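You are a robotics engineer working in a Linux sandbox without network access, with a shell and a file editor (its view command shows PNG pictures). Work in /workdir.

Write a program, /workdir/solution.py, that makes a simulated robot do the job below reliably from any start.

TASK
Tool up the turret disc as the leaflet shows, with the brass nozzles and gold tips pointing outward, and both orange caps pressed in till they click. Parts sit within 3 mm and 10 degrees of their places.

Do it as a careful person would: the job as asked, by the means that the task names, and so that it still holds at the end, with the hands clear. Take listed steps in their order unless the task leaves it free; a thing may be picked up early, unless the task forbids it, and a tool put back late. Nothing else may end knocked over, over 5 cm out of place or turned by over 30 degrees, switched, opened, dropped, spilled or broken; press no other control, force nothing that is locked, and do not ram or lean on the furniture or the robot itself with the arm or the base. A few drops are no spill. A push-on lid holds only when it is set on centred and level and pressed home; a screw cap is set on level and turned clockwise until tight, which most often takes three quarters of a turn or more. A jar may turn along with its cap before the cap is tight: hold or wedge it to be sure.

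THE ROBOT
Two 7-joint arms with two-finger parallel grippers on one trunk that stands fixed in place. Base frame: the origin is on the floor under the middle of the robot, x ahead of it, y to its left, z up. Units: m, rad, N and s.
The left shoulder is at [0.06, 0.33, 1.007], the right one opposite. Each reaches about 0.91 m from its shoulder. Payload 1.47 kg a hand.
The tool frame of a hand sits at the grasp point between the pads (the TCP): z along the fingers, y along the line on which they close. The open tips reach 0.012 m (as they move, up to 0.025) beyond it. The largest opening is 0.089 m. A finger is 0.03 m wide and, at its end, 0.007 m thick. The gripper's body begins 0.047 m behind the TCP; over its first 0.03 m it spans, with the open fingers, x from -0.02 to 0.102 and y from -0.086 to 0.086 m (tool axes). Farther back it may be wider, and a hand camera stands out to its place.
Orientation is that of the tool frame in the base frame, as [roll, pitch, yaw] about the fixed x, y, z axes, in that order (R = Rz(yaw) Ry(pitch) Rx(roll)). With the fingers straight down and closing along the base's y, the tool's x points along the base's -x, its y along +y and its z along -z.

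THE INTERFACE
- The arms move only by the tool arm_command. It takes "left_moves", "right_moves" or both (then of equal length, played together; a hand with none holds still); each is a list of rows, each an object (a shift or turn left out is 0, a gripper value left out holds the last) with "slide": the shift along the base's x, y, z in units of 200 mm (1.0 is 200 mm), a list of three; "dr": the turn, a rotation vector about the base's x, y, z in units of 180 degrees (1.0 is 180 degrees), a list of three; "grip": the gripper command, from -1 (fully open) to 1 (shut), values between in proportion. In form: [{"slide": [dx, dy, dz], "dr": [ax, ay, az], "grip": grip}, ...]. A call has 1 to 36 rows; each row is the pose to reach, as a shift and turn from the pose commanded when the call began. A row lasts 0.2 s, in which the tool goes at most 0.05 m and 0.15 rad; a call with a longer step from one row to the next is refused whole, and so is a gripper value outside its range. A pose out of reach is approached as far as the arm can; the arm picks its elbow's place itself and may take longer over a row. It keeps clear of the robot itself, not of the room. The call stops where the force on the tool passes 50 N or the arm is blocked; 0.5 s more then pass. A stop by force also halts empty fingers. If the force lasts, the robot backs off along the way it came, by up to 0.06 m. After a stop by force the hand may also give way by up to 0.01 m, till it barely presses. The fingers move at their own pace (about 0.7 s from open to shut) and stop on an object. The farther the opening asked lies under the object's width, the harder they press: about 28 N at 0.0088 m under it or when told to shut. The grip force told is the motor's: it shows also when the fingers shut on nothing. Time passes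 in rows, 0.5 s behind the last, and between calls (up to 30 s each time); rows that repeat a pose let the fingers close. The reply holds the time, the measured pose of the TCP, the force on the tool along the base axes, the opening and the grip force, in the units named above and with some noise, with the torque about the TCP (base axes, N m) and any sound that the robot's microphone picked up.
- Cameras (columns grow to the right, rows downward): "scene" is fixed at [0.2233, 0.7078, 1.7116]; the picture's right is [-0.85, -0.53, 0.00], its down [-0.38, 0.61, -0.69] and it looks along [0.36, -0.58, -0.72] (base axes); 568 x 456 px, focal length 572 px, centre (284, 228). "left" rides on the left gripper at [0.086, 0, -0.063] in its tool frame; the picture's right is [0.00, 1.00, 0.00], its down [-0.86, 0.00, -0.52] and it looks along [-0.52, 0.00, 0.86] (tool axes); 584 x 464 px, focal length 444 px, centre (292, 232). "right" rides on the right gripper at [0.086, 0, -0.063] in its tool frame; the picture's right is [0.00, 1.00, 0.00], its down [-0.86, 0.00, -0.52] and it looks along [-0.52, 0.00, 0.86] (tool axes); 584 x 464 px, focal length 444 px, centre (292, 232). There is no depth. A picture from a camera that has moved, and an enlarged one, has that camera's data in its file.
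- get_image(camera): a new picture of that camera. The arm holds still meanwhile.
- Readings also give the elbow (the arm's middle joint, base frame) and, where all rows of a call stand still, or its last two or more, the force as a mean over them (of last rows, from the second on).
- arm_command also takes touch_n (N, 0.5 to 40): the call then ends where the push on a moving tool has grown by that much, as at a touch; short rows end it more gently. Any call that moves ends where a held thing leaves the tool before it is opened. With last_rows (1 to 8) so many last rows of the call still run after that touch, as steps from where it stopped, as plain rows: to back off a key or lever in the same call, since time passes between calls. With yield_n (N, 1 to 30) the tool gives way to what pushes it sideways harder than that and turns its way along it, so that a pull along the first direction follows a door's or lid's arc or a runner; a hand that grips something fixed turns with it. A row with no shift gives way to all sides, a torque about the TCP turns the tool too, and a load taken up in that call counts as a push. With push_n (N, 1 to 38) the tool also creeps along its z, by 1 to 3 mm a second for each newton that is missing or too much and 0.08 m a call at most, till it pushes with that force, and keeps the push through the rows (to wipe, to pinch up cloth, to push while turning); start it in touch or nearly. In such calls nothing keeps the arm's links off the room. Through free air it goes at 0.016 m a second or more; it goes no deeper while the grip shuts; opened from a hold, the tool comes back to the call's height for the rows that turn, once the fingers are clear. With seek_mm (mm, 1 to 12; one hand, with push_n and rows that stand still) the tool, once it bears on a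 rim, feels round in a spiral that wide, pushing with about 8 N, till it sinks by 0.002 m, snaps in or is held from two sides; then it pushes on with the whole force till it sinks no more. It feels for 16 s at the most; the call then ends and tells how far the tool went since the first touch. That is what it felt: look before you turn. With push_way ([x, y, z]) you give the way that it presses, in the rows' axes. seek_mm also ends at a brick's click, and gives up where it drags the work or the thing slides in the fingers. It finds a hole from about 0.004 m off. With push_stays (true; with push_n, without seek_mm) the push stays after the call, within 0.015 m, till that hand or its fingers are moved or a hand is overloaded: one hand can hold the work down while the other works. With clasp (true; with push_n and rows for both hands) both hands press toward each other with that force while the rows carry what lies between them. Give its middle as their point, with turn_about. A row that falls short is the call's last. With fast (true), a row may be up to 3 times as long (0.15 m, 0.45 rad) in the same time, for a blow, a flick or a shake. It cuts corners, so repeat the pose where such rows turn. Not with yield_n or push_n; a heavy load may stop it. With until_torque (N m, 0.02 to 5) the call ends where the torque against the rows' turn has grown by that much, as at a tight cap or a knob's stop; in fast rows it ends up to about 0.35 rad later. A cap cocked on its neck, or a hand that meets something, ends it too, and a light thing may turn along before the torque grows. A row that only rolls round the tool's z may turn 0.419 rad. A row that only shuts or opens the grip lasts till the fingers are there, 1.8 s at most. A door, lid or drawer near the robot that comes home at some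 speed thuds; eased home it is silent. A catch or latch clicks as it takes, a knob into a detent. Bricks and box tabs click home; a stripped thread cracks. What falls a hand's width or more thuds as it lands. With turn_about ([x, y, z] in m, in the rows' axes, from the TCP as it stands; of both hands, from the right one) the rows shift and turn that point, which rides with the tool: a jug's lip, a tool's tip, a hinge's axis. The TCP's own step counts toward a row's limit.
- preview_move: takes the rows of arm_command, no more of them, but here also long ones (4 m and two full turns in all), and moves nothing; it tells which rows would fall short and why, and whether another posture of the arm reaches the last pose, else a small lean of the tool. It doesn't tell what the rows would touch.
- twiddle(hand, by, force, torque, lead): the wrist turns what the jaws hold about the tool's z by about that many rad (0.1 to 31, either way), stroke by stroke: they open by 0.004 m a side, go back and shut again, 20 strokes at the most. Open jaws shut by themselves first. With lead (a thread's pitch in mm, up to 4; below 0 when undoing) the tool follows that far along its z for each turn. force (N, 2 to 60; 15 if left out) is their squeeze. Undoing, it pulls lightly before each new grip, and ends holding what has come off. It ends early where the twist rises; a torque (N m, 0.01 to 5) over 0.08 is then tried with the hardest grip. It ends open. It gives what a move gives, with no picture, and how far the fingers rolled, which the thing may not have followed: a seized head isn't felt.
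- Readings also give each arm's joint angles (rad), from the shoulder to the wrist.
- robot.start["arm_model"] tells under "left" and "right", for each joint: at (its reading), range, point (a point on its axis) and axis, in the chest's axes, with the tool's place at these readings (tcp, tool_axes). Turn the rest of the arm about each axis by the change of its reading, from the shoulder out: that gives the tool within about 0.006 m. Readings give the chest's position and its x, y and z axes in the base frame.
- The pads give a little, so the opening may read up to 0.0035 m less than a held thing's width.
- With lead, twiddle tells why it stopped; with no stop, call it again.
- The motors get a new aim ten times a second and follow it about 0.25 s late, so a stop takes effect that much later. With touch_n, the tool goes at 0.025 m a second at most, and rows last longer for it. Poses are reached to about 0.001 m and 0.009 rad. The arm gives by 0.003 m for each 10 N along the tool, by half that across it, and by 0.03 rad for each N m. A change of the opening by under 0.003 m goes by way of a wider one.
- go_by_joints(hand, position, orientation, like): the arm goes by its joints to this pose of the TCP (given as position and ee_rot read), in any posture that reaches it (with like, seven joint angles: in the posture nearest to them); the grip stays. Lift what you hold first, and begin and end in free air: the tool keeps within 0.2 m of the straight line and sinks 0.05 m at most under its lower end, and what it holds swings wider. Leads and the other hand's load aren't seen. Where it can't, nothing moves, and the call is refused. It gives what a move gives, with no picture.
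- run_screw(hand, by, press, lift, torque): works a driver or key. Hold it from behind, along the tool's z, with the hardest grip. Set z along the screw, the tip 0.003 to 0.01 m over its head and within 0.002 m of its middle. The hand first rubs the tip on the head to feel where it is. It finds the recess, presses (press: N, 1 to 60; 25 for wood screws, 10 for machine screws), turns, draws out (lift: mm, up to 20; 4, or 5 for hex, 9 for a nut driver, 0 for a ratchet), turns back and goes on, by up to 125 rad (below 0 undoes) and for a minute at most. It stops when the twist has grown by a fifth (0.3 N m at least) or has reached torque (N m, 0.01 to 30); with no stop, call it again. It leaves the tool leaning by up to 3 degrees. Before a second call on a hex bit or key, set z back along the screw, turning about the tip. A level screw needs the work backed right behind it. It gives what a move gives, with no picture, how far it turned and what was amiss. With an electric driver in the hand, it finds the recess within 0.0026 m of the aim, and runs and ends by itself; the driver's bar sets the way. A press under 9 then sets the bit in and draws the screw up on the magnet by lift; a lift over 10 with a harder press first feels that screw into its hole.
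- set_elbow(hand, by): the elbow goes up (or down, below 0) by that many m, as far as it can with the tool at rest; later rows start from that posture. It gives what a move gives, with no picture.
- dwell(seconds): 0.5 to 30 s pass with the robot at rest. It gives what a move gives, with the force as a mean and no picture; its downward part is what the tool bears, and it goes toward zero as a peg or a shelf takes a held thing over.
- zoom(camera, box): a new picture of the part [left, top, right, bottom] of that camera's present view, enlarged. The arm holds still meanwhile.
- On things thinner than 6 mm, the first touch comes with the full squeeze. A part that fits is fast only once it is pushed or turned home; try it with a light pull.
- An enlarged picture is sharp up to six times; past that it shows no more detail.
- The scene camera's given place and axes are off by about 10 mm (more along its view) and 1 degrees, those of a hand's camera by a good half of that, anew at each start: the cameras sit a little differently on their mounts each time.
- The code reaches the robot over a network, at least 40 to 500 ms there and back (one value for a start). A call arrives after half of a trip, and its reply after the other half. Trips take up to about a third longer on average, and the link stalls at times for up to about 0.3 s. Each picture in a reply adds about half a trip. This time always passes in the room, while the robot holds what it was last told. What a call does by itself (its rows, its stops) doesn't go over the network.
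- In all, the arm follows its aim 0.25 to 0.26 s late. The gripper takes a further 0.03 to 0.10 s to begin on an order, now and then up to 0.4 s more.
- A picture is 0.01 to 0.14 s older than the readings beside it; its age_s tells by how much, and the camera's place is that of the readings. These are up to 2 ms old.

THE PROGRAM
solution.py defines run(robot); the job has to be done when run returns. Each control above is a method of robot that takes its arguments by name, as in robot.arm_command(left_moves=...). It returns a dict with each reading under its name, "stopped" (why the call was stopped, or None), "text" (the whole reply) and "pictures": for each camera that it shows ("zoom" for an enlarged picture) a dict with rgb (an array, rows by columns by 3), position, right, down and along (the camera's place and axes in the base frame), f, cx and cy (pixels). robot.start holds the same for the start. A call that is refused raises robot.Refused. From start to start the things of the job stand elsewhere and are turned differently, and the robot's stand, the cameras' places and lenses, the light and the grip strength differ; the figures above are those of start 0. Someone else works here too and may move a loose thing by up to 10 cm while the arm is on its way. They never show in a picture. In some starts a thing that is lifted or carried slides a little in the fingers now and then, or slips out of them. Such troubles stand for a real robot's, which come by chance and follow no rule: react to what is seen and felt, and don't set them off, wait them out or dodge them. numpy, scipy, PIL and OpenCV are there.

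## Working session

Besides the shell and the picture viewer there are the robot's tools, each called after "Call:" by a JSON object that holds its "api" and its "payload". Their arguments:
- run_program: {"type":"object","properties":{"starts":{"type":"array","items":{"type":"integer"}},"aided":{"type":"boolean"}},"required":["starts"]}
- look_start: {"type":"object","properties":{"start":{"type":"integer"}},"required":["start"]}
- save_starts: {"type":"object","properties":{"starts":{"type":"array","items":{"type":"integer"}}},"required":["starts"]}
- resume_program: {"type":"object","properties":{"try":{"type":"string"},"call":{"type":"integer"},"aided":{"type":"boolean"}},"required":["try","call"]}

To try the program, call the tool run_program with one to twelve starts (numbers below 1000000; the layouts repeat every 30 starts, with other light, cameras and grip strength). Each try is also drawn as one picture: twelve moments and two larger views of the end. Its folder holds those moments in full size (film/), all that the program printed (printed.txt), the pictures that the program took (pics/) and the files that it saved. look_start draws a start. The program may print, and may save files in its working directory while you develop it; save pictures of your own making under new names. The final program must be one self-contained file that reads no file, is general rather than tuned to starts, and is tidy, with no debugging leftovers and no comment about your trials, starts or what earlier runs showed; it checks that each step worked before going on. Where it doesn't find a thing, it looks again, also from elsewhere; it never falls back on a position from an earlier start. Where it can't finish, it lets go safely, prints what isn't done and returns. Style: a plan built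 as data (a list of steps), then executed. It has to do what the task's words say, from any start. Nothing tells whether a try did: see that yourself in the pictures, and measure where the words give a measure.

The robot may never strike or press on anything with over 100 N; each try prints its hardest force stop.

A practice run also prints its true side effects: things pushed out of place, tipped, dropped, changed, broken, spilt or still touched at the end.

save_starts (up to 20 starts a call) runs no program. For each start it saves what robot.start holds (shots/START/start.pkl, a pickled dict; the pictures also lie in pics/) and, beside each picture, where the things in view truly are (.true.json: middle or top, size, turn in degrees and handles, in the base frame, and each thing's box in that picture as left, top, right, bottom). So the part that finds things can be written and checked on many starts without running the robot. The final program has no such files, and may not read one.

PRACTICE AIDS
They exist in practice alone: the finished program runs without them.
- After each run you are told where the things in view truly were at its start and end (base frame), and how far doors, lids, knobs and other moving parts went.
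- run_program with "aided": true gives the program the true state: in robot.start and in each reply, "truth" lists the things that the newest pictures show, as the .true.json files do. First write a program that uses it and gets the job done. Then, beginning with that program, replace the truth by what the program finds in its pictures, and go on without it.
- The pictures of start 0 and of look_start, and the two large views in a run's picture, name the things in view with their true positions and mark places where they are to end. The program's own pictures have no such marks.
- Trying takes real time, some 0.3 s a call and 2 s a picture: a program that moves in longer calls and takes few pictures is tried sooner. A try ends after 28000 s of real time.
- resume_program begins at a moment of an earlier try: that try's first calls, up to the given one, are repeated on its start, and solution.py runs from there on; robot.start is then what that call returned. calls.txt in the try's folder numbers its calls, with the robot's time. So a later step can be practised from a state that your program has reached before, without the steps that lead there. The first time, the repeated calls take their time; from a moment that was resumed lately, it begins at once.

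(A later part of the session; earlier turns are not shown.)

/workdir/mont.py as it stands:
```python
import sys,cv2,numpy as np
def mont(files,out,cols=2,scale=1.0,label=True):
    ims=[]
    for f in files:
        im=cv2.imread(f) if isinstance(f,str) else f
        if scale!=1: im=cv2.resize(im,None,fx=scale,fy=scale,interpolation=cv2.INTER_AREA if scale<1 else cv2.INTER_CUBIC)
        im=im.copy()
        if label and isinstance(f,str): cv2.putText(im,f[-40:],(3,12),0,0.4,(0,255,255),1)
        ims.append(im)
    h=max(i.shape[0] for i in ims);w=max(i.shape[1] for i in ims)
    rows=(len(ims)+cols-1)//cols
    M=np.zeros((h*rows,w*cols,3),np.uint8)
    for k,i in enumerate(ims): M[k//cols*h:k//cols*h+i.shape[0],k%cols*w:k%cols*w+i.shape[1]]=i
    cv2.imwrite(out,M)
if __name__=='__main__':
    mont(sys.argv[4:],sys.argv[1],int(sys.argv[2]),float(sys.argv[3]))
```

View /workdir/pics/m1.png

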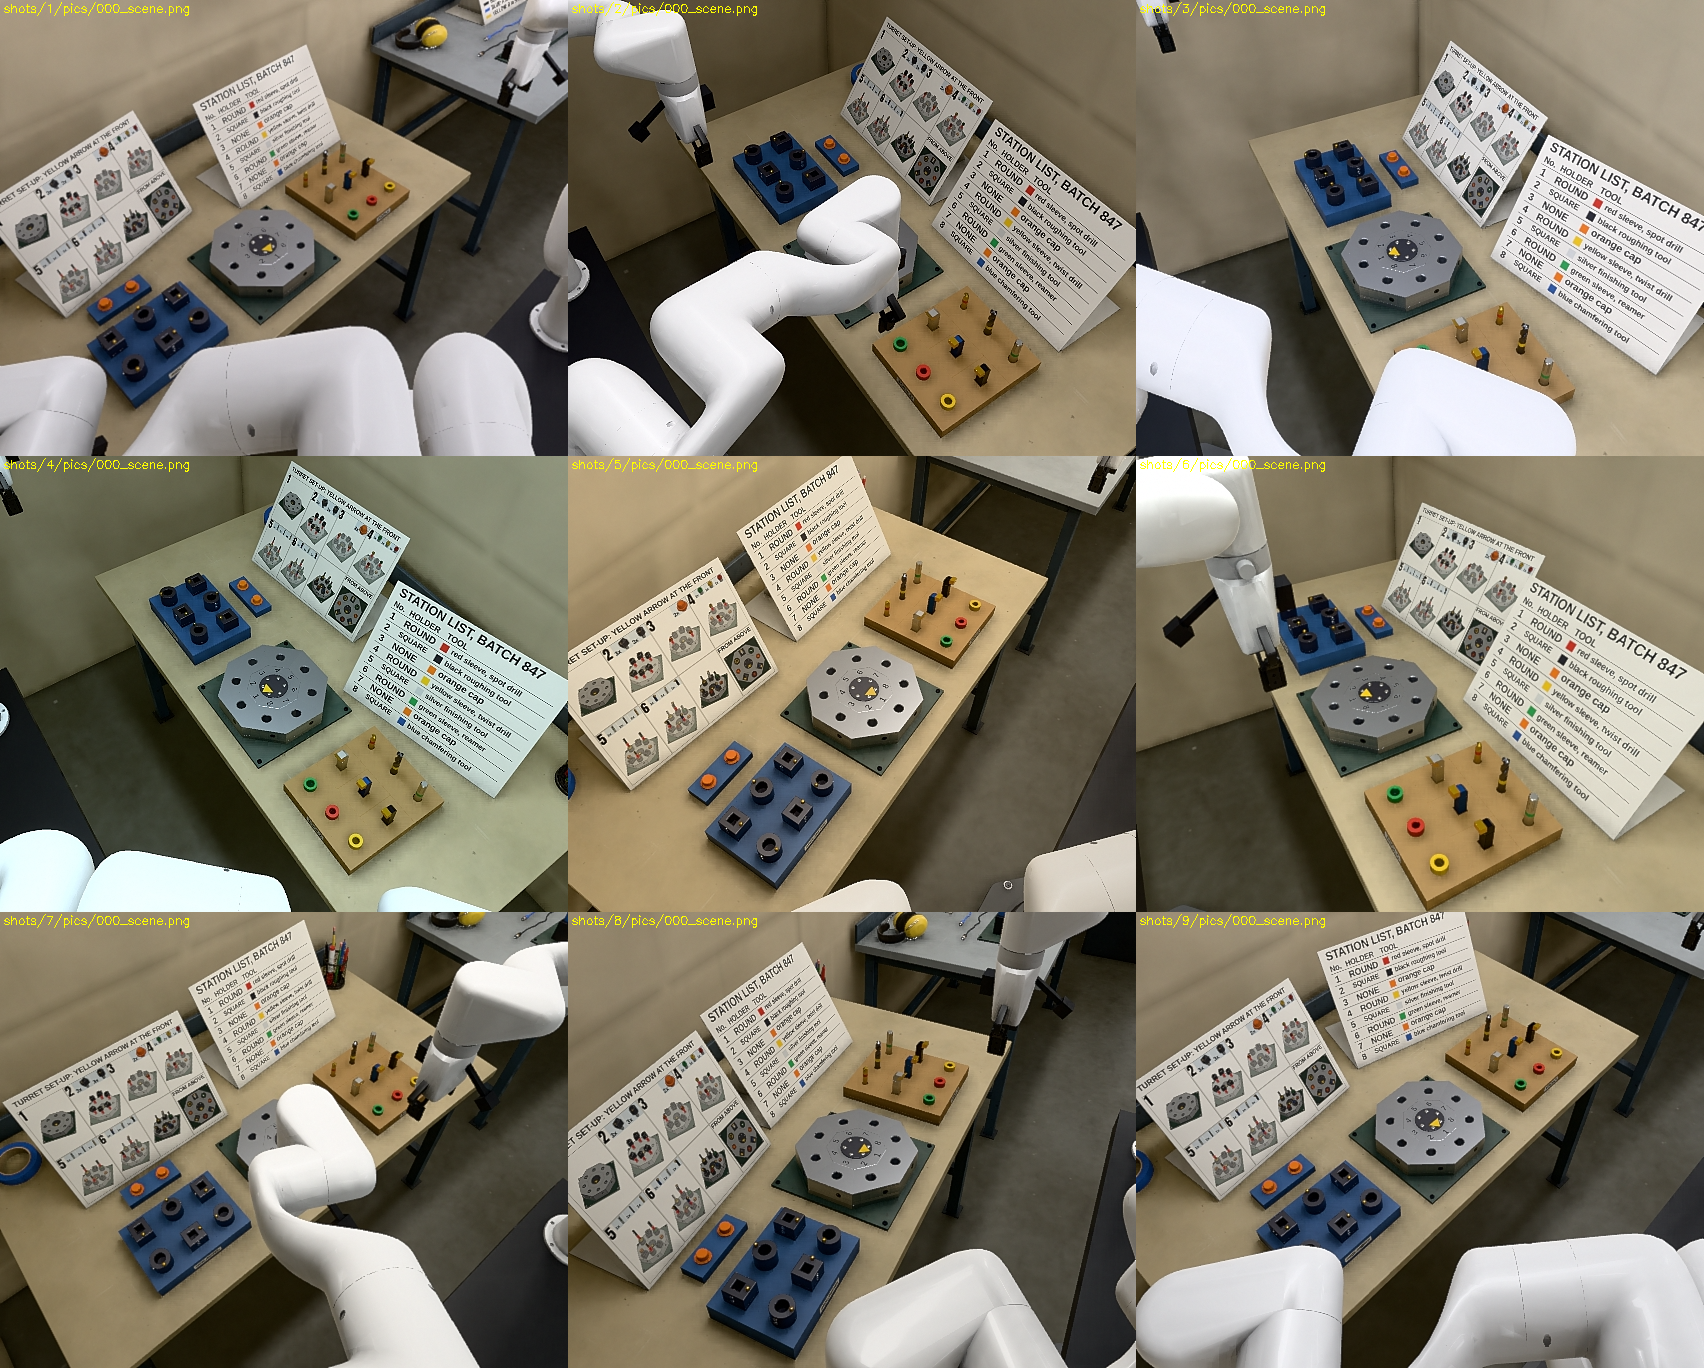

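View /workdir/pics/m2.png

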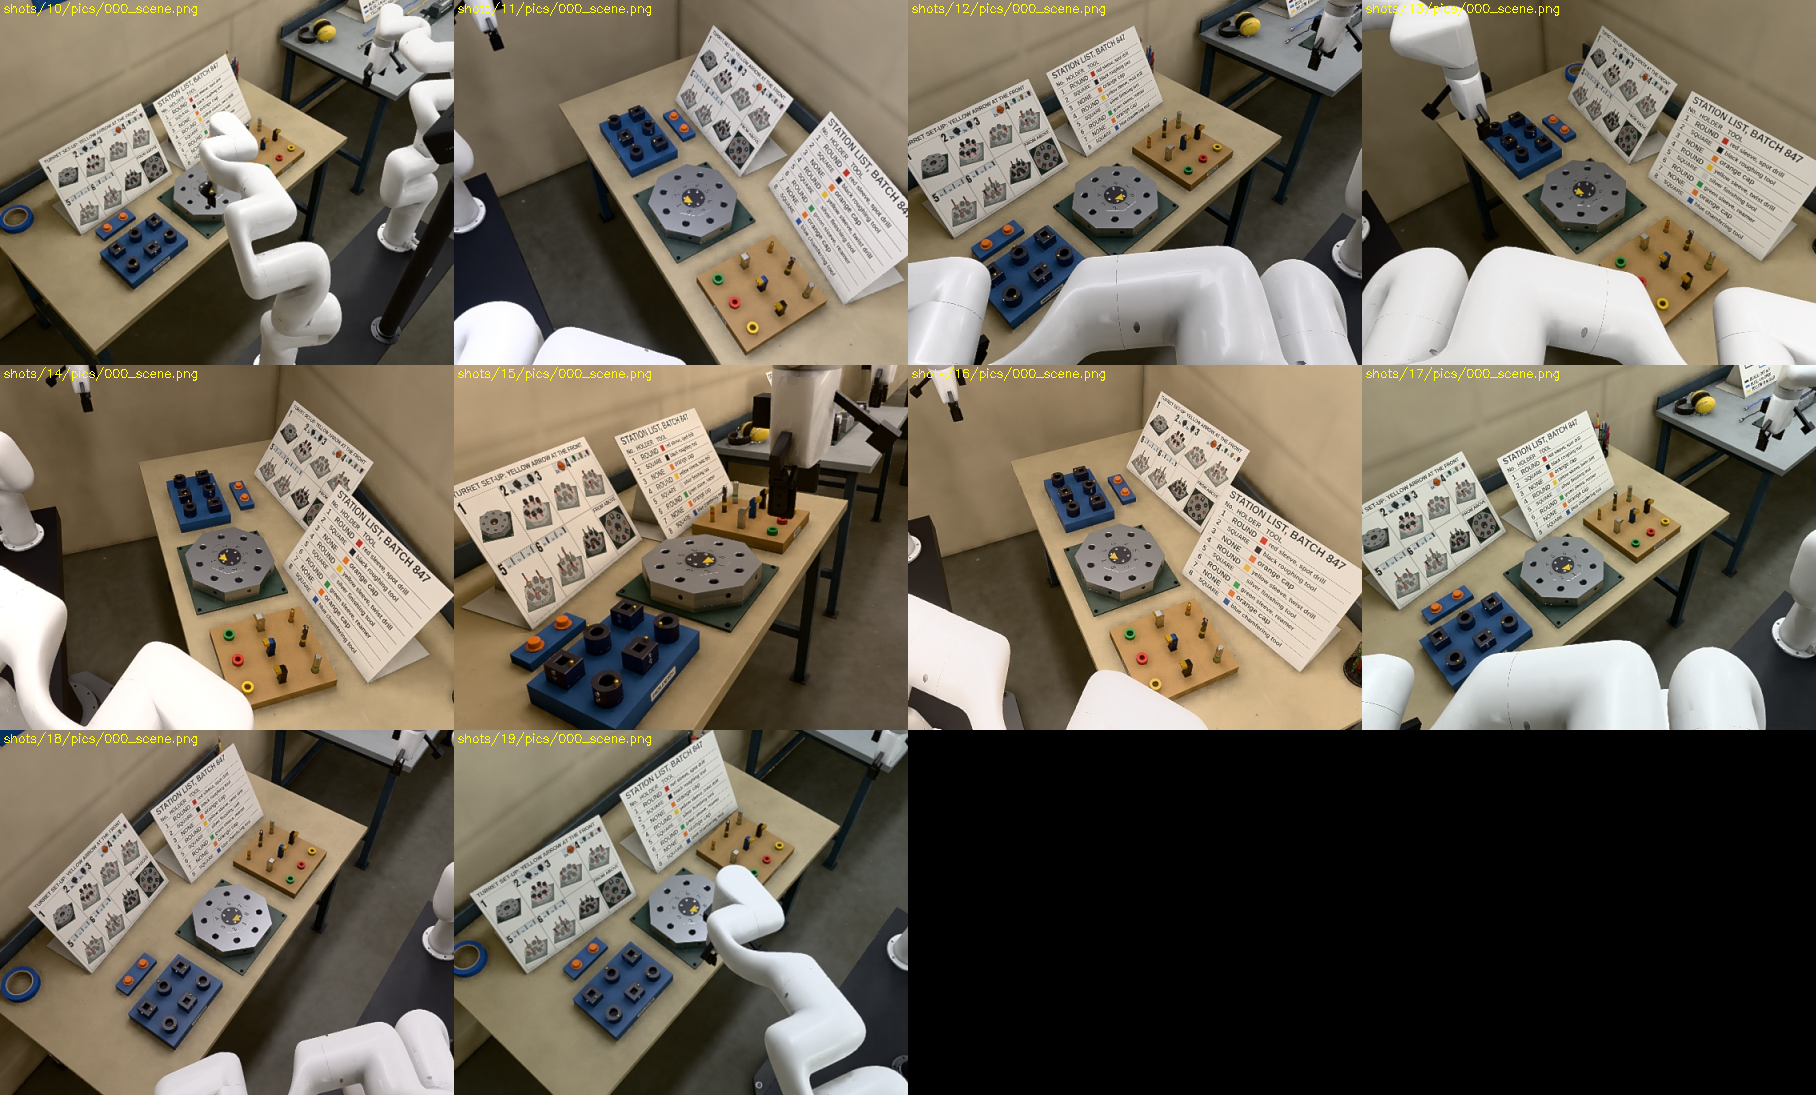

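```bash
cd /workdir; python3 mont.py pics/m1.png 3 1 runs/003_start0/z_*.png
python3 - <<'E'
import json,glob,pickle
for s in range(20):
    T={}
    for c in ('scene','left','right'):
        for t in json.load(open(f'shots/{s}/pics/000_{c}.true.json'))['things']:
            T[(t['name'],tuple(t['centre']))]=t
    d=pickle.load(open(f'shots/{s}/start.pkl','rb'))
    print(s,'L',d['left_position'],d['left_ee_rot'],'R',d['right_position'],d['right_ee_rot'],d['chest position'], d['pictures']['left']['f'],d['pictures']['right']['f'],d['pictures']['left']['rgb'].shape,d['pictures']['scene']['position'],d['pictures']['scene']['f'])
    print('   ','; '.join(f"{k[0][:6]}{k[0].split()[-1][0]} {t['centre'][0]:.3f} {t['centre'][1]:.3f} {t['centre'][2]:.3f} {t['yaw']:.0f}" for k,t in sorted(T.items())))
E
```

```text
0 L [0.3461, 0.6101, 1.033] [-3.141, 0.0, 3.141] R [0.4467, -0.6722, 1.0495] [3.142, 0.0, 3.142] [0.0001, -0.0, 1.0071] 444.1 444.1 (464, 584, 3) [0.2233 0.7078 1.7116] 572.1
    blankic 0.800 0.355 0.762 180; chamfet 0.663 -0.320 0.790 -180; finisht 0.663 -0.245 0.790 -180; green s 0.585 -0.245 0.768 -90; reamerr 0.755 -0.395 0.793 -90; red sls 0.585 -0.320 0.768 -90; roughit 0.663 -0.395 0.790 -180; round h 0.597 0.400 0.781 -180; round h 0.598 0.240 0.781 90; round h 0.682 0.320 0.781 0; spot dd 0.755 -0.245 0.785 -90; squareh 0.597 0.318 0.781 -90; squareh 0.680 0.240 0.781 -180; squareh 0.680 0.400 0.781 -180; twist d 0.755 -0.320 0.800 -90; yellows 0.585 -0.395 0.768 -90
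1 L [0.3462, 0.61, 1.0458] [3.141, 0.0, 3.141] R [0.4462, -0.6724, 1.0064] [-3.142, 0.0, 3.141] [0.0001, -0.0, 1.007] 444.1 444.1 (464, 584, 3) [0.0247 0.5357 1.7298] 525.4
    blankic 0.800 0.355 0.762 180; chamfet 0.663 -0.320 0.790 180; finisht 0.663 -0.245 0.790 180; green s 0.585 -0.245 0.768 -90; reamerr 0.755 -0.395 0.793 -90; red sls 0.585 -0.320 0.768 -90; roughit 0.663 -0.395 0.790 180; round h 0.598 0.240 0.781 90; round h 0.598 0.400 0.781 180; round h 0.683 0.320 0.781 0; spot dd 0.755 -0.245 0.785 -90; squareh 0.598 0.318 0.781 -90; squareh 0.681 0.240 0.781 180; squareh 0.681 0.400 0.781 180; twist d 0.755 -0.320 0.800 -90; yellows 0.585 -0.395 0.768 -90
2 L [0.4047, 0.2243, 1.0588] [-3.141, 0.0, 3.141] R [0.5014, -0.2486, 1.0042] [-3.141, 0.0, -3.141] [-0.0001, 0.0002, 1.0069] 444.1 444.1 (464, 584, 3) [ 0.1548 -0.7187  1.9018] 626.4
    blankic 0.800 0.355 0.762 180; chamfet 0.663 -0.320 0.790 180; finisht 0.663 -0.245 0.790 180; green s 0.585 -0.245 0.768 -90; reamerr 0.755 -0.395 0.793 -90; red sls 0.585 -0.320 0.768 -90; roughit 0.663 -0.395 0.790 180; round h 0.598 0.240 0.781 90; round h 0.598 0.400 0.781 180; round h 0.683 0.320 0.781 0; spot dd 0.755 -0.245 0.785 -90; squareh 0.598 0.318 0.781 -90; squareh 0.681 0.240 0.781 180; squareh 0.681 0.400 0.781 180; twist d 0.755 -0.320 0.800 -90; yellows 0.585 -0.395 0.768 -90
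3 L [0.3463, 0.6103, 1.0912] [3.141, 0.0, 3.142] R [0.4462, -0.6724, 1.0494] [3.142, 0.0, -3.142] [0.0001, -0.0001, 1.007] 444.1 444.1 (464, 584, 3) [ 0.2921 -0.8165  1.7154] 588.1
    blankic 0.800 0.285 0.762 180; blankic 0.800 0.355 0.762 180; chamfet 0.663 -0.320 0.790 180; finisht 0.663 -0.245 0.790 180; green s 0.585 -0.245 0.768 -90; reamerr 0.755 -0.395 0.793 -90; roughit 0.663 -0.395 0.790 180; round h 0.598 0.240 0.781 90; round h 0.598 0.400 0.781 180; round h 0.683 0.320 0.781 0; spot dd 0.755 -0.245 0.785 -90; squareh 0.598 0.318 0.781 -90; squareh 0.681 0.240 0.781 180; squareh 0.681 0.400 0.781 180; twist d 0.755 -0.320 0.800 -90; yellows 0.585 -0.395 0.768 -90
4 L [0.3462, 0.6102, 1.0763] [3.141, 0.0, 3.141] R [0.4462, -0.6723, 1.0495] [-3.141, 0.0, -3.142] [-0.0001, 0.0, 1.007] 444.1 444.1 (464, 584, 3) [ 0.232  -0.6287  1.8383] 550.3
    blankic 0.800 0.355 0.762 180; chamfet 0.663 -0.320 0.790 180; finisht 0.663 -0.245 0.790 180; green s 0.585 -0.245 0.768 -90; reamerr 0.755 -0.395 0.793 -90; red sls 0.585 -0.320 0.768 -90; roughit 0.663 -0.395 0.790 180; round h 0.598 0.240 0.781 90; round h 0.598 0.400 0.781 180; round h 0.683 0.320 0.781 0; spot dd 0.755 -0.245 0.785 -90; squareh 0.598 0.318 0.781 -90; squareh 0.681 0.240 0.781 180; squareh 0.681 0.400 0.781 180; twist d 0.755 -0.320 0.800 -90; yellows 0.585 -0.395 0.768 -90
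5 L [0.3463, 0.61, 1.0759] [-3.142, 0.0, 3.141] R [0.4462, -0.6722, 1.0494] [3.142, 0.0, 3.142] [-0.0, -0.0001, 1.0069] 444.1 444.1 (464, 584, 3) [0.2547 0.6436 1.7919] 569.3
    blankic 0.800 0.355 0.762 180; chamfet 0.663 -0.320 0.790 180; finisht 0.663 -0.245 0.790 180; green s 0.585 -0.245 0.768 -90; reamerr 0.755 -0.395 0.793 -90; red sls 0.585 -0.320 0.768 -90; roughit 0.663 -0.395 0.790 180; round h 0.598 0.240 0.781 90; round h 0.598 0.400 0.781 180; round h 0.683 0.320 0.781 0; spot dd 0.755 -0.245 0.785 -90; squareh 0.598 0.318 0.781 -90; squareh 0.681 0.240 0.781 180; squareh 0.681 0.400 0.781 180; twist d 0.755 -0.320 0.800 -90; yellows 0.585 -0.395 0.768 -90
6 L [0.3462, 0.6102, 1.0412] [-3.141, 0.0, 3.142] R [0.443, -0.1345, 1.0413] [-3.142, 0.0, 3.141] [-0.0, 0.0001, 1.007] 444.1 444.1 (464, 584, 3) [ 0.3584 -0.7533  1.4687] 493.0
    blankic 0.800 0.355 0.762 180; chamfet 0.663 -0.320 0.790 -180; finisht 0.663 -0.245 0.790 -180; green s 0.585 -0.245 0.768 -90; reamerr 0.755 -0.395 0.793 -90; red sls 0.585 -0.320 0.768 -90; roughit 0.663 -0.395 0.790 -180; round h 0.597 0.400 0.781 -180; round h 0.598 0.240 0.781 90; round h 0.682 0.320 0.781 0; spot dd 0.755 -0.245 0.785 -90; squareh 0.597 0.318 0.781 -90; squareh 0.680 0.240 0.781 -180; squareh 0.680 0.400 0.781 -180; twist d 0.755 -0.320 0.800 -90; yellows 0.585 -0.395 0.768 -90
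7 L [0.4329, 0.1641, 1.0081] [3.142, 0.0, 3.141] R [0.431, -0.1687, 1.03] [-3.142, 0.0, 3.141] [-0.0, -0.0, 1.0071] 444.1 444.1 (464, 584, 3) [0.202  0.3905 1.6868] 437.2
    blankic 0.800 0.355 0.762 180; chamfet 0.663 -0.320 0.790 180; finisht 0.663 -0.245 0.790 180; green s 0.585 -0.245 0.768 -90; reamerr 0.755 -0.395 0.793 -90; red sls 0.585 -0.320 0.768 -90; roughit 0.663 -0.395 0.790 180; round h 0.598 0.240 0.781 90; round h 0.598 0.400 0.781 180; round h 0.683 0.320 0.781 0; spot dd 0.755 -0.245 0.785 -90; squareh 0.598 0.318 0.781 -90; squareh 0.681 0.240 0.781 180; squareh 0.681 0.400 0.781 180; twist d 0.755 -0.320 0.800 -90; yellows 0.585 -0.395 0.768 -90
8 L [0.3463, 0.6103, 1.0032] [3.141, 0.0, 3.141] R [0.4321, -0.1653, 1.045] [-3.142, 0.0, 3.142] [0.0, -0.0, 1.0071] 444.1 444.1 (464, 584, 3) [0.2895 0.7793 1.6211] 556.8
    blankic 0.800 0.355 0.762 180; chamfet 0.663 -0.320 0.790 180; finisht 0.663 -0.245 0.790 180; green s 0.585 -0.245 0.768 -90; reamerr 0.755 -0.395 0.793 -90; red sls 0.585 -0.320 0.768 -90; roughit 0.663 -0.395 0.790 180; round h 0.598 0.240 0.781 90; round h 0.598 0.400 0.781 180; round h 0.683 0.320 0.781 0; spot dd 0.755 -0.245 0.785 -90; squareh 0.598 0.318 0.781 -90; squareh 0.681 0.240 0.781 180; squareh 0.681 0.400 0.781 180; twist d 0.755 -0.320 0.800 -90; yellows 0.585 -0.395 0.768 -90
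9 L [0.3463, 0.6103, 1.0965] [3.142, 0.0, -3.141] R [0.4461, -0.6725, 1.0497] [3.142, 0.0, 3.141] [0.0001, 0.0001, 1.0071] 444.1 444.1 (464, 584, 3) [0.1271 0.5911 1.7712] 552.7
    blankic 0.800 0.355 0.762 180; chamfet 0.663 -0.320 0.790 180; finisht 0.663 -0.245 0.790 180; green s 0.585 -0.245 0.768 -90; reamerr 0.755 -0.395 0.793 -90; red sls 0.585 -0.320 0.768 -90; roughit 0.663 -0.395 0.790 180; round h 0.598 0.240 0.781 90; round h 0.598 0.400 0.781 180; round h 0.683 0.320 0.781 0; spot dd 0.755 -0.245 0.785 -90; squareh 0.598 0.318 0.781 -90; squareh 0.681 0.240 0.781 180; squareh 0.681 0.400 0.781 180; twist d 0.755 -0.320 0.800 -90; yellows 0.585 -0.395 0.768 -90
10 L [0.4375, 0.1511, 1.0659] [-3.141, 0.0, 3.141] R [0.4461, -0.6724, 1.0495] [-3.142, 0.0, 3.142] [-0.0, 0.0001, 1.0069] 444.1 444.1 (464, 584, 3) [-0.2374  0.8532  2.1517] 626.4
    blankic 0.800 0.285 0.762 180; blankic 0.800 0.355 0.762 180; chamfet 0.663 -0.320 0.790 180; reamerr 0.755 -0.395 0.793 -90; red sls 0.585 -0.320 0.768 -90; roughit 0.663 -0.395 0.790 180; round h 0.598 0.240 0.781 90; round h 0.598 0.400 0.781 180; round h 0.683 0.320 0.781 0; squareh 0.598 0.318 0.781 -90; squareh 0.681 0.240 0.781 180; squareh 0.681 0.400 0.781 180; twist d 0.755 -0.320 0.800 -90; yellows 0.585 -0.395 0.768 -90
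11 L [0.3463, 0.6103, 1.0904] [-3.141, 0.0, -3.141] R [0.4462, -0.6722, 1.0055] [-3.142, 0.0, -3.141] [0.0001, 0.0001, 1.007] 444.1 444.1 (464, 584, 3) [ 0.2494 -0.6386  1.8418] 557.9
    blankic 0.800 0.355 0.762 180; chamfet 0.663 -0.320 0.790 180; finisht 0.663 -0.245 0.790 180; green s 0.585 -0.245 0.768 -90; reamerr 0.755 -0.395 0.793 -90; red sls 0.585 -0.320 0.768 -90; roughit 0.663 -0.395 0.790 180; round h 0.598 0.240 0.781 90; round h 0.598 0.400 0.781 180; round h 0.683 0.320 0.781 0; spot dd 0.755 -0.245 0.785 -90; squareh 0.598 0.318 0.781 -90; squareh 0.681 0.240 0.781 180; squareh 0.681 0.400 0.781 180; twist d 0.755 -0.320 0.800 -90; yellows 0.585 -0.395 0.768 -90
12 L [0.3463, 0.6102, 1.0942] [-3.141, 0.0, 3.142] R [0.4462, -0.6723, 1.0496] [-3.141, 0.0, -3.142] [-0.0001, -0.0001, 1.0068] 444.1 444.1 (464, 584, 3) [0.0363 0.5644 1.7295] 534.7
    blankic 0.800 0.355 0.762 180; chamfet 0.663 -0.320 0.790 180; finisht 0.663 -0.245 0.790 180; green s 0.585 -0.245 0.768 -90; reamerr 0.755 -0.395 0.793 -90; red sls 0.585 -0.320 0.768 -90; roughit 0.663 -0.395 0.790 180; round h 0.598 0.240 0.781 90; round h 0.598 0.400 0.781 180; round h 0.683 0.320 0.781 0; spot dd 0.755 -0.245 0.785 -90; squareh 0.598 0.318 0.781 -90; squareh 0.681 0.240 0.781 180; squareh 0.681 0.400 0.781 180; twist d 0.755 -0.320 0.800 -90; yellows 0.585 -0.395 0.768 -90
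13 L [0.4372, 0.1513, 1.0609] [-3.141, 0.0, 3.142] R [0.4462, -0.6724, 1.0344] [3.141, 0.0, 3.141] [0.0001, 0.0001, 1.007] 444.1 444.1 (464, 584, 3) [ 0.1451 -0.6386  1.7162] 525.6
    blankic 0.801 0.354 0.762 175; chamfet 0.663 -0.320 0.790 180; finisht 0.663 -0.245 0.790 180; green s 0.585 -0.245 0.768 -90; reamerr 0.755 -0.395 0.793 -90; red sls 0.585 -0.320 0.768 -90; roughit 0.663 -0.395 0.790 180; round h 0.598 0.240 0.781 90; round h 0.598 0.400 0.781 180; round h 0.683 0.320 0.781 0; spot dd 0.755 -0.245 0.785 -90; squareh 0.598 0.318 0.781 -90; squareh 0.681 0.240 0.781 180; squareh 0.681 0.400 0.781 180; twist d 0.755 -0.320 0.800 -90; yellows 0.585 -0.395 0.768 -90
14 L [0.3461, 0.6104, 1.0333] [-3.141, 0.0, 3.142] R [0.4466, -0.6724, 1.0497] [-3.141, 0.0, 3.141] [-0.0, -0.0, 1.0072] 444.1 444.1 (464, 584, 3) [ 0.4183 -0.8332  1.7303] 549.6
    blankic 0.800 0.355 0.762 180; chamfet 0.663 -0.320 0.790 -180; finisht 0.663 -0.245 0.790 -180; green s 0.585 -0.245 0.768 -90; reamerr 0.755 -0.395 0.793 -90; red sls 0.585 -0.320 0.768 -90; roughit 0.663 -0.395 0.790 -180; round h 0.597 0.400 0.781 -180; round h 0.598 0.240 0.781 90; round h 0.682 0.320 0.781 0; spot dd 0.755 -0.245 0.785 -90; squareh 0.597 0.318 0.781 -90; squareh 0.680 0.240 0.781 -180; squareh 0.680 0.400 0.781 -180; twist d 0.755 -0.320 0.800 -90; yellows 0.585 -0.395 0.768 -90
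15 L [0.4053, 0.2236, 1.0677] [-3.142, 0.0, -3.142] R [0.4462, -0.6725, 1.0422] [-3.142, 0.0, -3.142] [0.0, 0.0002, 1.007] 444.1 444.1 (464, 584, 3) [0.2519 0.7684 1.2762] 562.8
    blankic 0.800 0.285 0.762 180; blankic 0.800 0.355 0.762 180; chamfet 0.663 -0.320 0.790 180; finisht 0.663 -0.245 0.790 180; green s 0.585 -0.245 0.768 -90; reamerr 0.755 -0.395 0.793 -90; red sls 0.585 -0.320 0.768 -90; roughit 0.663 -0.395 0.790 180; round h 0.598 0.240 0.781 90; round h 0.598 0.400 0.781 180; round h 0.683 0.320 0.781 0; spot dd 0.755 -0.245 0.785 -90; squareh 0.598 0.318 0.781 -90; squareh 0.681 0.240 0.781 180; squareh 0.681 0.400 0.781 180; twist d 0.755 -0.320 0.800 -90
16 L [0.3463, 0.6102, 1.0094] [3.142, 0.0, 3.142] R [0.4463, -0.6723, 1.0496] [-3.141, 0.0, 3.141] [-0.0, -0.0001, 1.0072] 444.1 444.1 (464, 584, 3) [ 0.3461 -0.7669  1.7584] 553.2
    blankic 0.800 0.355 0.762 180; chamfet 0.663 -0.320 0.790 180; finisht 0.663 -0.245 0.790 180; green s 0.585 -0.245 0.768 -90; reamerr 0.755 -0.395 0.793 -90; red sls 0.585 -0.320 0.768 -90; roughit 0.663 -0.395 0.790 180; round h 0.598 0.240 0.781 90; round h 0.598 0.400 0.781 180; round h 0.683 0.320 0.781 0; spot dd 0.755 -0.245 0.785 -90; squareh 0.598 0.318 0.781 -90; squareh 0.681 0.240 0.781 180; squareh 0.681 0.400 0.781 180; twist d 0.755 -0.320 0.800 -90; yellows 0.585 -0.395 0.768 -90
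17 L [0.3464, 0.6103, 1.05] [3.141, 0.0, 3.141] R [0.4458, -0.6724, 1.0461] [3.142, 0.0, 3.14] [0.0, -0.0002, 1.007] 444.1 444.1 (464, 584, 3) [0.0144 0.5178 1.7328] 506.1
    blankic 0.800 0.355 0.762 180; chamfet 0.663 -0.320 0.790 180; finisht 0.663 -0.245 0.790 180; green s 0.585 -0.245 0.768 -90; reamerr 0.755 -0.395 0.793 -90; red sls 0.585 -0.320 0.768 -90; roughit 0.663 -0.395 0.790 180; round h 0.598 0.240 0.781 90; round h 0.598 0.400 0.781 180; round h 0.683 0.320 0.781 0; spot dd 0.755 -0.245 0.785 -90; squareh 0.598 0.318 0.781 -90; squareh 0.681 0.240 0.781 180; squareh 0.681 0.400 0.781 180; twist d 0.755 -0.320 0.800 -90; yellows 0.585 -0.395 0.768 -90
18 L [0.3463, 0.6101, 1.0725] [3.141, 0.0, 3.142] R [0.4462, -0.6723, 1.0495] [-3.141, 0.0, -3.141] [0.0001, 0.0, 1.007] 444.1 444.1 (464, 584, 3) [0.1712 0.7098 2.1609] 626.4
    blankic 0.800 0.355 0.762 180; chamfet 0.663 -0.320 0.790 180; finisht 0.663 -0.245 0.790 180; green s 0.585 -0.245 0.768 -90; reamerr 0.755 -0.395 0.793 -90; red sls 0.585 -0.320 0.768 -90; roughit 0.663 -0.395 0.790 180; round h 0.598 0.240 0.781 90; round h 0.598 0.400 0.781 180; round h 0.683 0.320 0.781 0; spot dd 0.755 -0.245 0.785 -90; squareh 0.598 0.318 0.781 -90; squareh 0.681 0.240 0.781 180; squareh 0.681 0.400 0.781 180; twist d 0.755 -0.320 0.800 -90; yellows 0.585 -0.395 0.768 -90
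19 L [0.4361, 0.1549, 1.0418] [3.141, 0.0, -3.142] R [0.4462, -0.6723, 1.0211] [-3.141, 0.0, -3.141] [-0.0002, -0.0001, 1.007] 444.1 444.1 (464, 584, 3) [0.1817 0.6233 2.0468] 598.0
    blankic 0.800 0.355 0.762 180; chamfet 0.663 -0.320 0.790 180; finisht 0.663 -0.245 0.790 180; green s 0.585 -0.245 0.768 -90; reamerr 0.755 -0.395 0.793 -90; red sls 0.585 -0.320 0.768 -90; roughit 0.663 -0.395 0.790 180; round h 0.598 0.240 0.781 90; round h 0.598 0.400 0.781 180; round h 0.683 0.320 0.781 0; spot dd 0.755 -0.245 0.785 -90; squareh 0.598 0.318 0.781 -90; squareh 0.681 0.240 0.781 180; squareh 0.681 0.400 0.781 180; twist d 0.755 -0.320 0.800 -90; yellows 0.585 -0.395 0.768 -90
```

View /workdir/pics/m1.png

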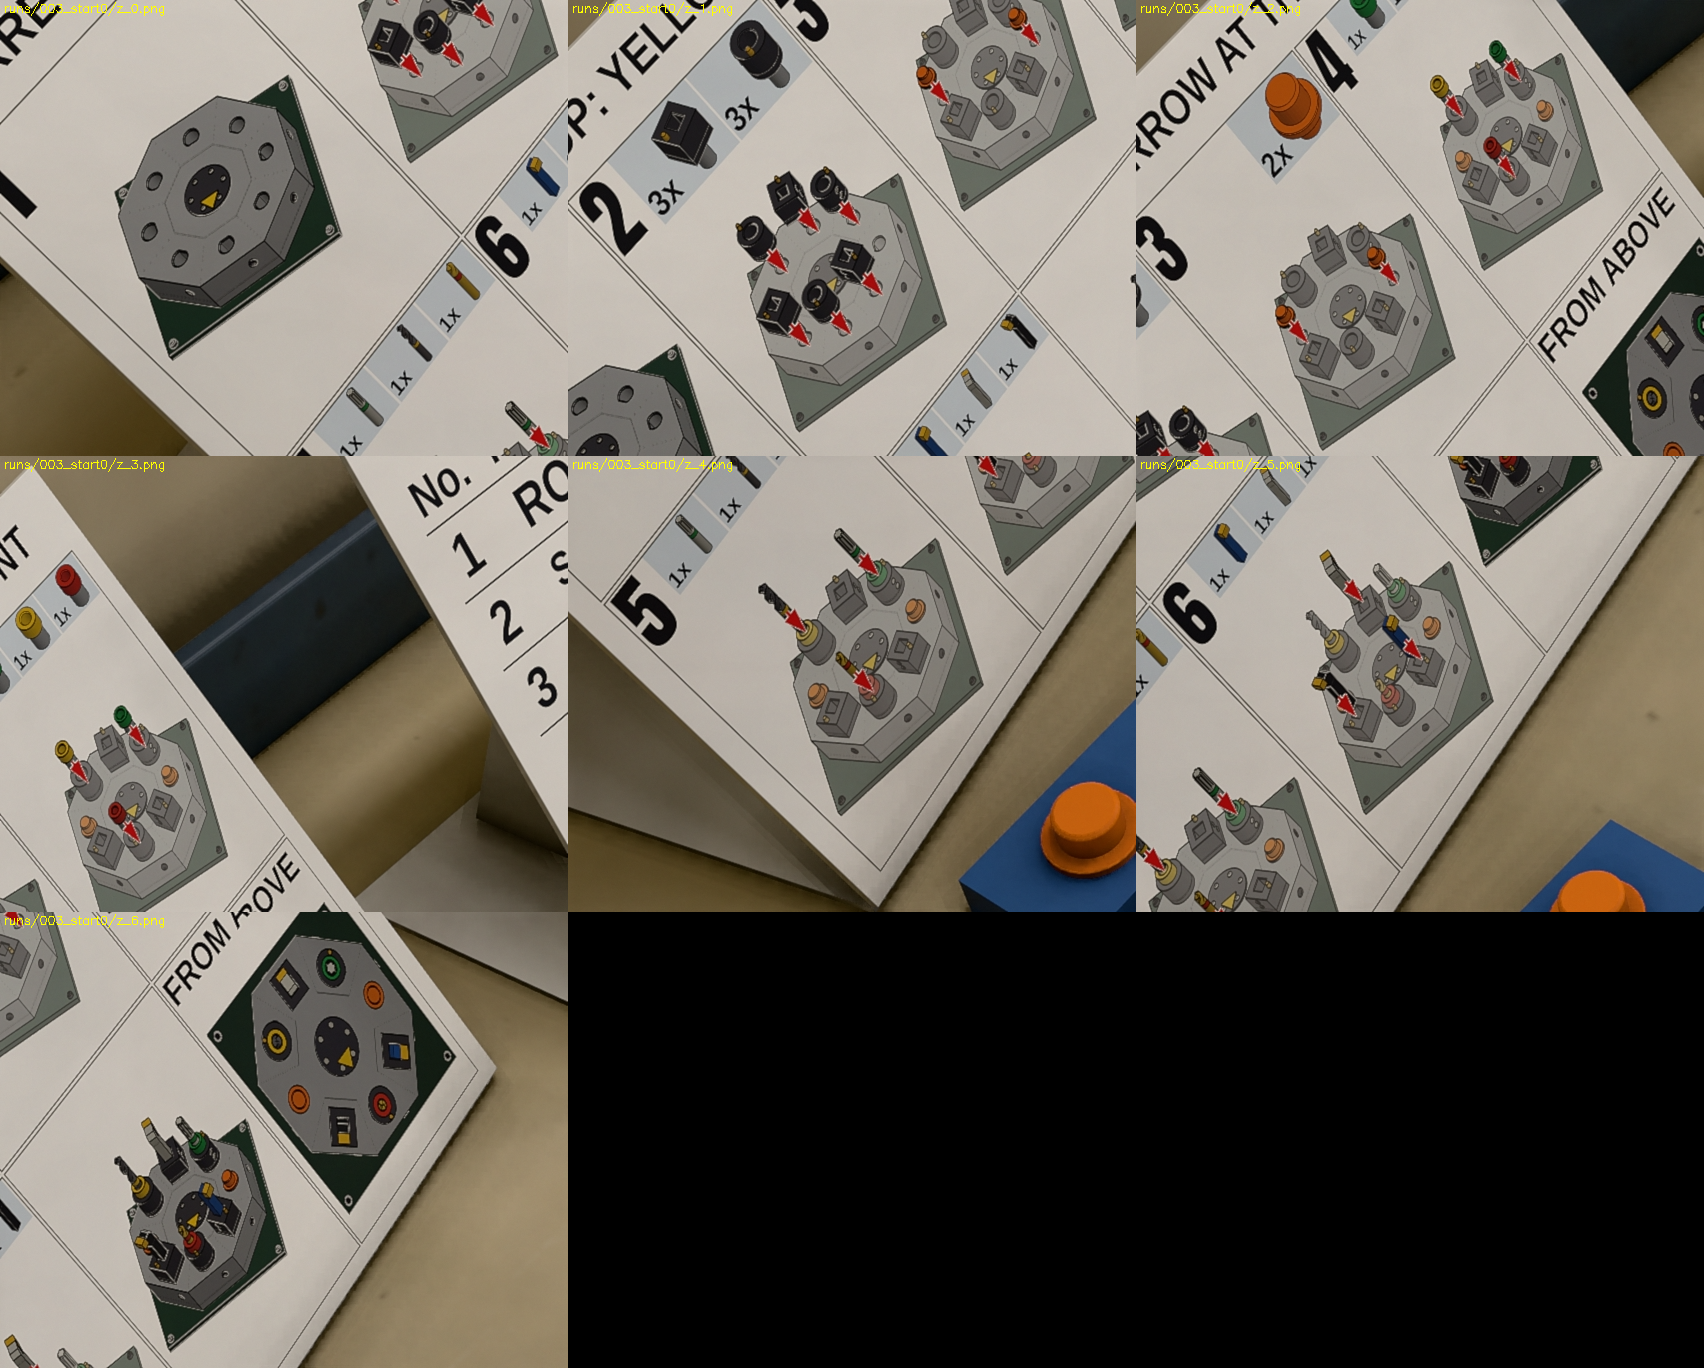

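```bash
cd /workdir; python3 - <<'E'
import json,glob,pickle
for s in (0,2,6,7,8,10,15):
    d=pickle.load(open(f'shots/{s}/start.pkl','rb'))
    print(s,'L',d['left_position'],d['left_joint angles'],d['left_elbow'],'\n   R',d['right_position'],d['right_joint angles'],d['right_elbow'])
d=pickle.load(open(f'shots/7/start.pkl','rb'))
print(d['arm_model'])
E
cat runs/001_start0/calls.txt
cat > solution.py <<'E'
import numpy as np, pickle
from PIL import Image
def rows(d,dr,n,g=None):
    return [dict(slide=[x*(i+1)/n/0.2 for x in d],dr=[x*(i+1)/n/180 for x in dr]) for i in range(n)]
def run(robot):
    s=robot.start
    p=np.array(s['left_position'])
    r=robot.arm_command(left_moves=rows(np.array([0.56,0.32,1.03])-p,[0,0,0],10))
    print(r['text']); print({k:(v if k not in('pictures','truth') else len(v)) for k,v in r.items()}, list(r['pictures']))
    for tgt in ([0.56,0.32,0.85],[0.56,0.0,0.87],[0.74,0.0,0.87],[0.8,0.3,0.8]):
      for yaw in (-170,-135,-90,-45,0,45,90,135,170):
        d=np.array(tgt)-np.array(r['left_position'])
        q=robot.preview_move(left_moves=rows(d,[0,0,yaw],20))
        print(tgt,yaw,q['text'])
    print(q)
    p=np.array(s['right_position'])
    r=robot.arm_command(right_moves=rows(np.array([0.62,-0.32,1.03])-p,[0,0,0],10))
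    print(r['text'])
E
```

```text
0 L [0.3461, 0.6101, 1.033] [-0.934, -0.267, 0.141, 2.126, 0.038, 1.281, 2.332] [0.0496, 0.3036, 1.3049] 
   R [0.4467, -0.6722, 1.0495] [-0.632, 0.127, -0.099, 1.651, 0.012, 1.363, 2.407] [0.1299, -0.3864, 1.2913]
2 L [0.4047, 0.2243, 1.0588] [0.642, -0.422, -0.279, 2.169, -0.115, 1.381, -2.733] [0.0087, 0.3855, 1.2935] 
   R [0.5014, -0.2486, 1.0042] [1.297, -0.19, -1.044, 2.032, -0.175, 1.213, -2.817] [0.093, -0.3725, 1.3005]
6 L [0.3462, 0.6102, 1.0412] [-0.935, -0.269, 0.14, 2.103, 0.038, 1.306, 2.332] [0.0499, 0.3045, 1.3048] 
   R [0.443, -0.1345, 1.0413] [0.963, -0.187, -0.45, 2.007, -0.084, 1.306, -2.599] [0.0741, -0.3475, 1.3035]
7 L [0.4329, 0.1641, 1.0081] [0.686, -0.237, -0.243, 2.164, -0.061, 1.208, -2.67] [0.0504, 0.3545, 1.3036] 
   R [0.431, -0.1687, 1.03] [1.44, -0.419, -0.871, 2.108, -0.326, 1.326, -2.445] [0.0888, -0.4246, 1.2882]
8 L [0.3463, 0.6103, 1.0032] [-0.714, -0.253, -0.056, 2.201, -0.014, 1.194, 2.379] [0.0415, 0.3143, 1.3053] 
   R [0.4321, -0.1653, 1.045] [1.443, -0.407, -0.86, 2.061, -0.311, 1.365, -2.45] [0.0881, -0.4169, 1.2916]
10 L [0.4375, 0.1511, 1.0659] [0.702, -0.215, -0.23, 1.979, -0.049, 1.374, -2.656] [0.0588, 0.3473, 1.3021] 
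   R [0.4461, -0.6724, 1.0495] [-0.48, 0.131, -0.265, 1.651, 0.035, 1.363, 2.391] [0.1323, -0.3846, 1.2921]
15 L [0.4053, 0.2236, 1.0677] [0.641, -0.417, -0.274, 2.142, -0.112, 1.405, -2.735] [0.0107, 0.3878, 1.2945] 
   R [0.4462, -0.6725, 1.0422] [-0.239, 0.145, -0.527, 1.672, 0.075, 1.344, 2.363] [0.1385, -0.3764, 1.2908]
{'left': {'at': [0.68626, -0.23702, -0.2433, 2.16403, -0.06056, 1.20864, -2.67105], 'range': [[-3.05433, 3.05433], [-2.02458, 2.05949], [-3.05433, 3.05433], [-0.05236, 3.15905], [-3.05433, 3.05433], [-1.65806, 3.10669], [-3.05433, 3.05433]], 'point': [[0.06, 0.33, 0.0], [0.06, 0.33, 0.0], [0.0068, 0.3736, 0.2848], [0.0531, 0.352, 0.2968], [0.3651, 0.1984, 0.2477], [0.3651, 0.1984, 0.2477], [0.4328, 0.164, 0.1507]], 'axis': [[0.0, 0.0, -1.0], [0.6336, 0.7737, 0.0], [0.1817, -0.1488, -0.972], [0.4338, 0.8993, -0.0566], [-0.8333, 0.4242, 0.3544], [0.4537, 0.8911, 0.0], [0.0, -0.0001, 1.0]], 'slides': [False, False, False, False, False, False, False], 'tcp': [0.4328, 0.164, 0.0009], 'tool_axes': [[-1.0, 0.0004, 0.0], [0.0004, 1.0, 0.0001], [0.0, 0.0001, -1.0]]}, 'right': {'at': [1.44059, -0.41888, -0.8704, 2.10766, -0.32638, 1.32628, -2.44433], 'range': [[-3.05433, 3.05433], [-2.02458, 2.05949], [-3.05433, 3.05433], [-0.05236, 3.15905], [-3.05433, 3.05433], [-1.65806, 3.10669], [-3.05433, 3.05433]], 'point': [[0.06, -0.33, 0.0], [0.06, -0.33, 0.0], [0.0445, -0.4482, 0.2677], [0.0883, -0.4227, 0.2814], [0.3728, -0.2171, 0.2698], [0.3728, -0.2171, 0.2698], [0.4311, -0.1684, 0.1728]], 'axis': [[0.0, 0.0, 1.0], [-0.9915, 0.1298, 0.0], [-0.0528, -0.4033, 0.9135], [-0.5484, 0.7763, 0.311], [0.7441, 0.6226, -0.242], [-0.6417, 0.7669, 0.0], [0.0001, 0.0, -1.0]], 'slides': [False, False, False, False, False, False, False], 'tcp': [0.4311, -0.1684, 0.023], 'tool_axes':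 [[-1.0, 0.0005, -0.0001], [0.0005, 1.0, 0.0], [0.0001, 0.0, -1.0]]}}
1 0.1 s zoom
2 0.5 s zoom
3 0.9 s zoom
4 1.2 s zoom
5 1.6 s zoom
6 2.0 s zoom
7 2.4 s zoom
8 2.8 s zoom
9 3.2 s zoom
```

Call:
{"api": "run_program", "payload": {"starts": [0]}}

```text
start 0: the program ran to its end; ended at 13 s after 38 calls; force stops 0; side effects: none; picture: runs/004_start0/film.png
truly, at the start (base frame, m): round holder middle [0.597, 0.4, 0.781], turned -180.0 degrees; square holder middle [0.597, 0.318, 0.781], turned -90.0 degrees; round holder middle [0.598, 0.24, 0.781], turned 90.0 degrees; square holder middle [0.68, 0.4, 0.781], turned -180.0 degrees; round holder middle [0.682, 0.32, 0.781], turned 0.0 degrees; square holder middle [0.68, 0.24, 0.781], turned -180.0 degrees; red sleeve middle [0.585, -0.32, 0.768], turned -90.0 degrees; spot drill middle [0.755, -0.245, 0.785], turned -90.0 degrees; yellow sleeve middle [0.585, -0.395, 0.768], turned -90.0 degrees; twist drill middle [0.755, -0.32, 0.8], turned -90.0 degrees; green sleeve middle [0.585, -0.245, 0.768], turned -90.0 degrees; reamer middle [0.755, -0.395, 0.793], turned -90.0 degrees; roughing tool middle [0.663, -0.395, 0.79], turned -180.0 degrees; finishing tool middle [0.663, -0.245, 0.79], turned -180.0 degrees; chamfering tool middle [0.663, -0.32, 0.79], turned -180.0 degrees; blanking cap middle [0.8, 0.355, 0.762], turned 180.0 degrees
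truly, at the end (base frame, m): round holder middle [0.597, 0.4, 0.781], turned -180.0 degrees; square holder middle [0.597, 0.318, 0.781], turned -90.0 degrees; round holder middle [0.598, 0.24, 0.781], turned 90.0 degrees; square holder middle [0.68, 0.4, 0.781], turned -180.0 degrees; round holder middle [0.682, 0.32, 0.781], turned 0.0 degrees; square holder middle [0.68, 0.24, 0.781], turned -180.0 degrees; red sleeve middle [0.585, -0.32, 0.768], turned -90.0 degrees; spot drill middle [0.755, -0.245, 0.785], turned -90.0 degrees; yellow sleeve middle [0.585, -0.395, 0.768], turned -90.0 degrees; twist drill middle [0.755, -0.32, 0.8], turned -90.0 degrees; green sleeve middle [0.585, -0.245, 0.768], turned -90.0 degrees; reamer middle [0.755, -0.395, 0.793], turned -90.0 degrees; roughing tool middle [0.663, -0.395, 0.79], turned -180.0 degrees; finishing tool middle [0.663, -0.245, 0.79], turned -180.0 degrees; chamfering tool middle [0.663, -0.32, 0.79], turned -180.0 degrees; blanking cap middle [0.8, 0.355, 0.762], turned 180.0 degrees
no clear posture reaches the last pose from here; it does with the tool turned by [-0.367, -0.367, 0.0] rad about the base axes)
[0.8, 0.3, 0.8] 90 left hand would fall short: row 8, 9, 10, 11, 12, 13, 14, 15, 16, 17, 18, 19, 20 (row 8: joint 7 at its end (1 is at the shoulder); short by 0.015 m and 0.07 rad; no clear posture reaches the last pose from here; it does with the tool turned by [0.0, -0.524, 0.0] rad about the base axes)
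[0.8, 0.3, 0.8] 135 left hand would fall short: row 6, 7, 8, 9, 10, 11, 12, 13, 14, 15, 16, 17, 18, 19, 20 (row 6: joint 7 at its end (1 is at the shoulder); short by 0.014 m and 0.105 rad; no clear posture reaches the last pose from here; it does with the tool turned by [0.367, -0.367, 0.0] rad about the base axes)
[0.8, 0.3, 0.8] 170 left hand would fall short: row 5, 6, 7, 8, 9, 10, 11, 12, 13, 14, 15, 16, 17, 18, 19, 20 (row 5: joint 7 at its end (1 is at the shoulder); short by 0.013 m and 0.105 rad; no clear posture reaches the last pose from here; it does with the tool turned by [0.297, -0.436, 0.0] rad about the base axes)
{'stopped': None, 'text': 'left hand would fall short: row 5, 6, 7, 8, 9, 10, 11, 12, 13, 14, 15, 16, 17, 18, 19, 20 (row 5: joint 7 at its end (1 is at the shoulder); short by 0.013 m and 0.105 rad; no clear posture reaches the last pose from here; it does with the tool turned by [0.297, -0.436, 0.0] rad about the base axes)', 'left hand would fall short': 'row 5, 6, 7, 8, 9, 10, 11, 12, 13, 14, 15, 16, 17, 18, 19, 20 (row 5: joint 7 at its end (1 is at the shoulder); short by 0.013 m and 0.105 rad; no clear posture reaches the last pose from here; it does with the tool turned by [0.297, -0.436, 0.0] rad about the base axes)', 'pictures': {}}
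time: 13.2
left_position: [0.5595, 0.3211, 1.0293]
left_ee_rot: [-3.141, 0.0, 3.141]
left_force: [0.2, -0.2, 0.3]
left_wrist_torque: [-0.01, -0.02, 0.0]
left_finger_gap: 0.0888
left_grip_force: 0.0
left_joint angles: [-1.927, -0.925, 1.335, 1.709, 0.895, 1.672, 2.534]
left_elbow: [0.1892, 0.1359, 1.1906]
right_position: [0.6189, -0.3205, 1.0294]
right_ee_rot: [3.142, 0.0, 3.142]
right_force: [0.4, 0.1, 0.2]
right_wrist_torque: [0.01, 0.01, 0.03]
right_finger_gap: 0.0892
right_grip_force: 0.1
right_joint angles: [0.428, 0.314, -0.499, 1.503, 0.152, 1.363, 3.06]
right_elbow: [0.1922, -0.2963, 1.2758]
right joints allow a turn about the tool's z of: [0.0, -6.283]
chest position: [0.0001, -0.0, 1.0071]
chest axes: [[1.0, 0.0, 0.0], [0.0, 1.0, 0.0], [0.0, 0.0, 1.0]]
```

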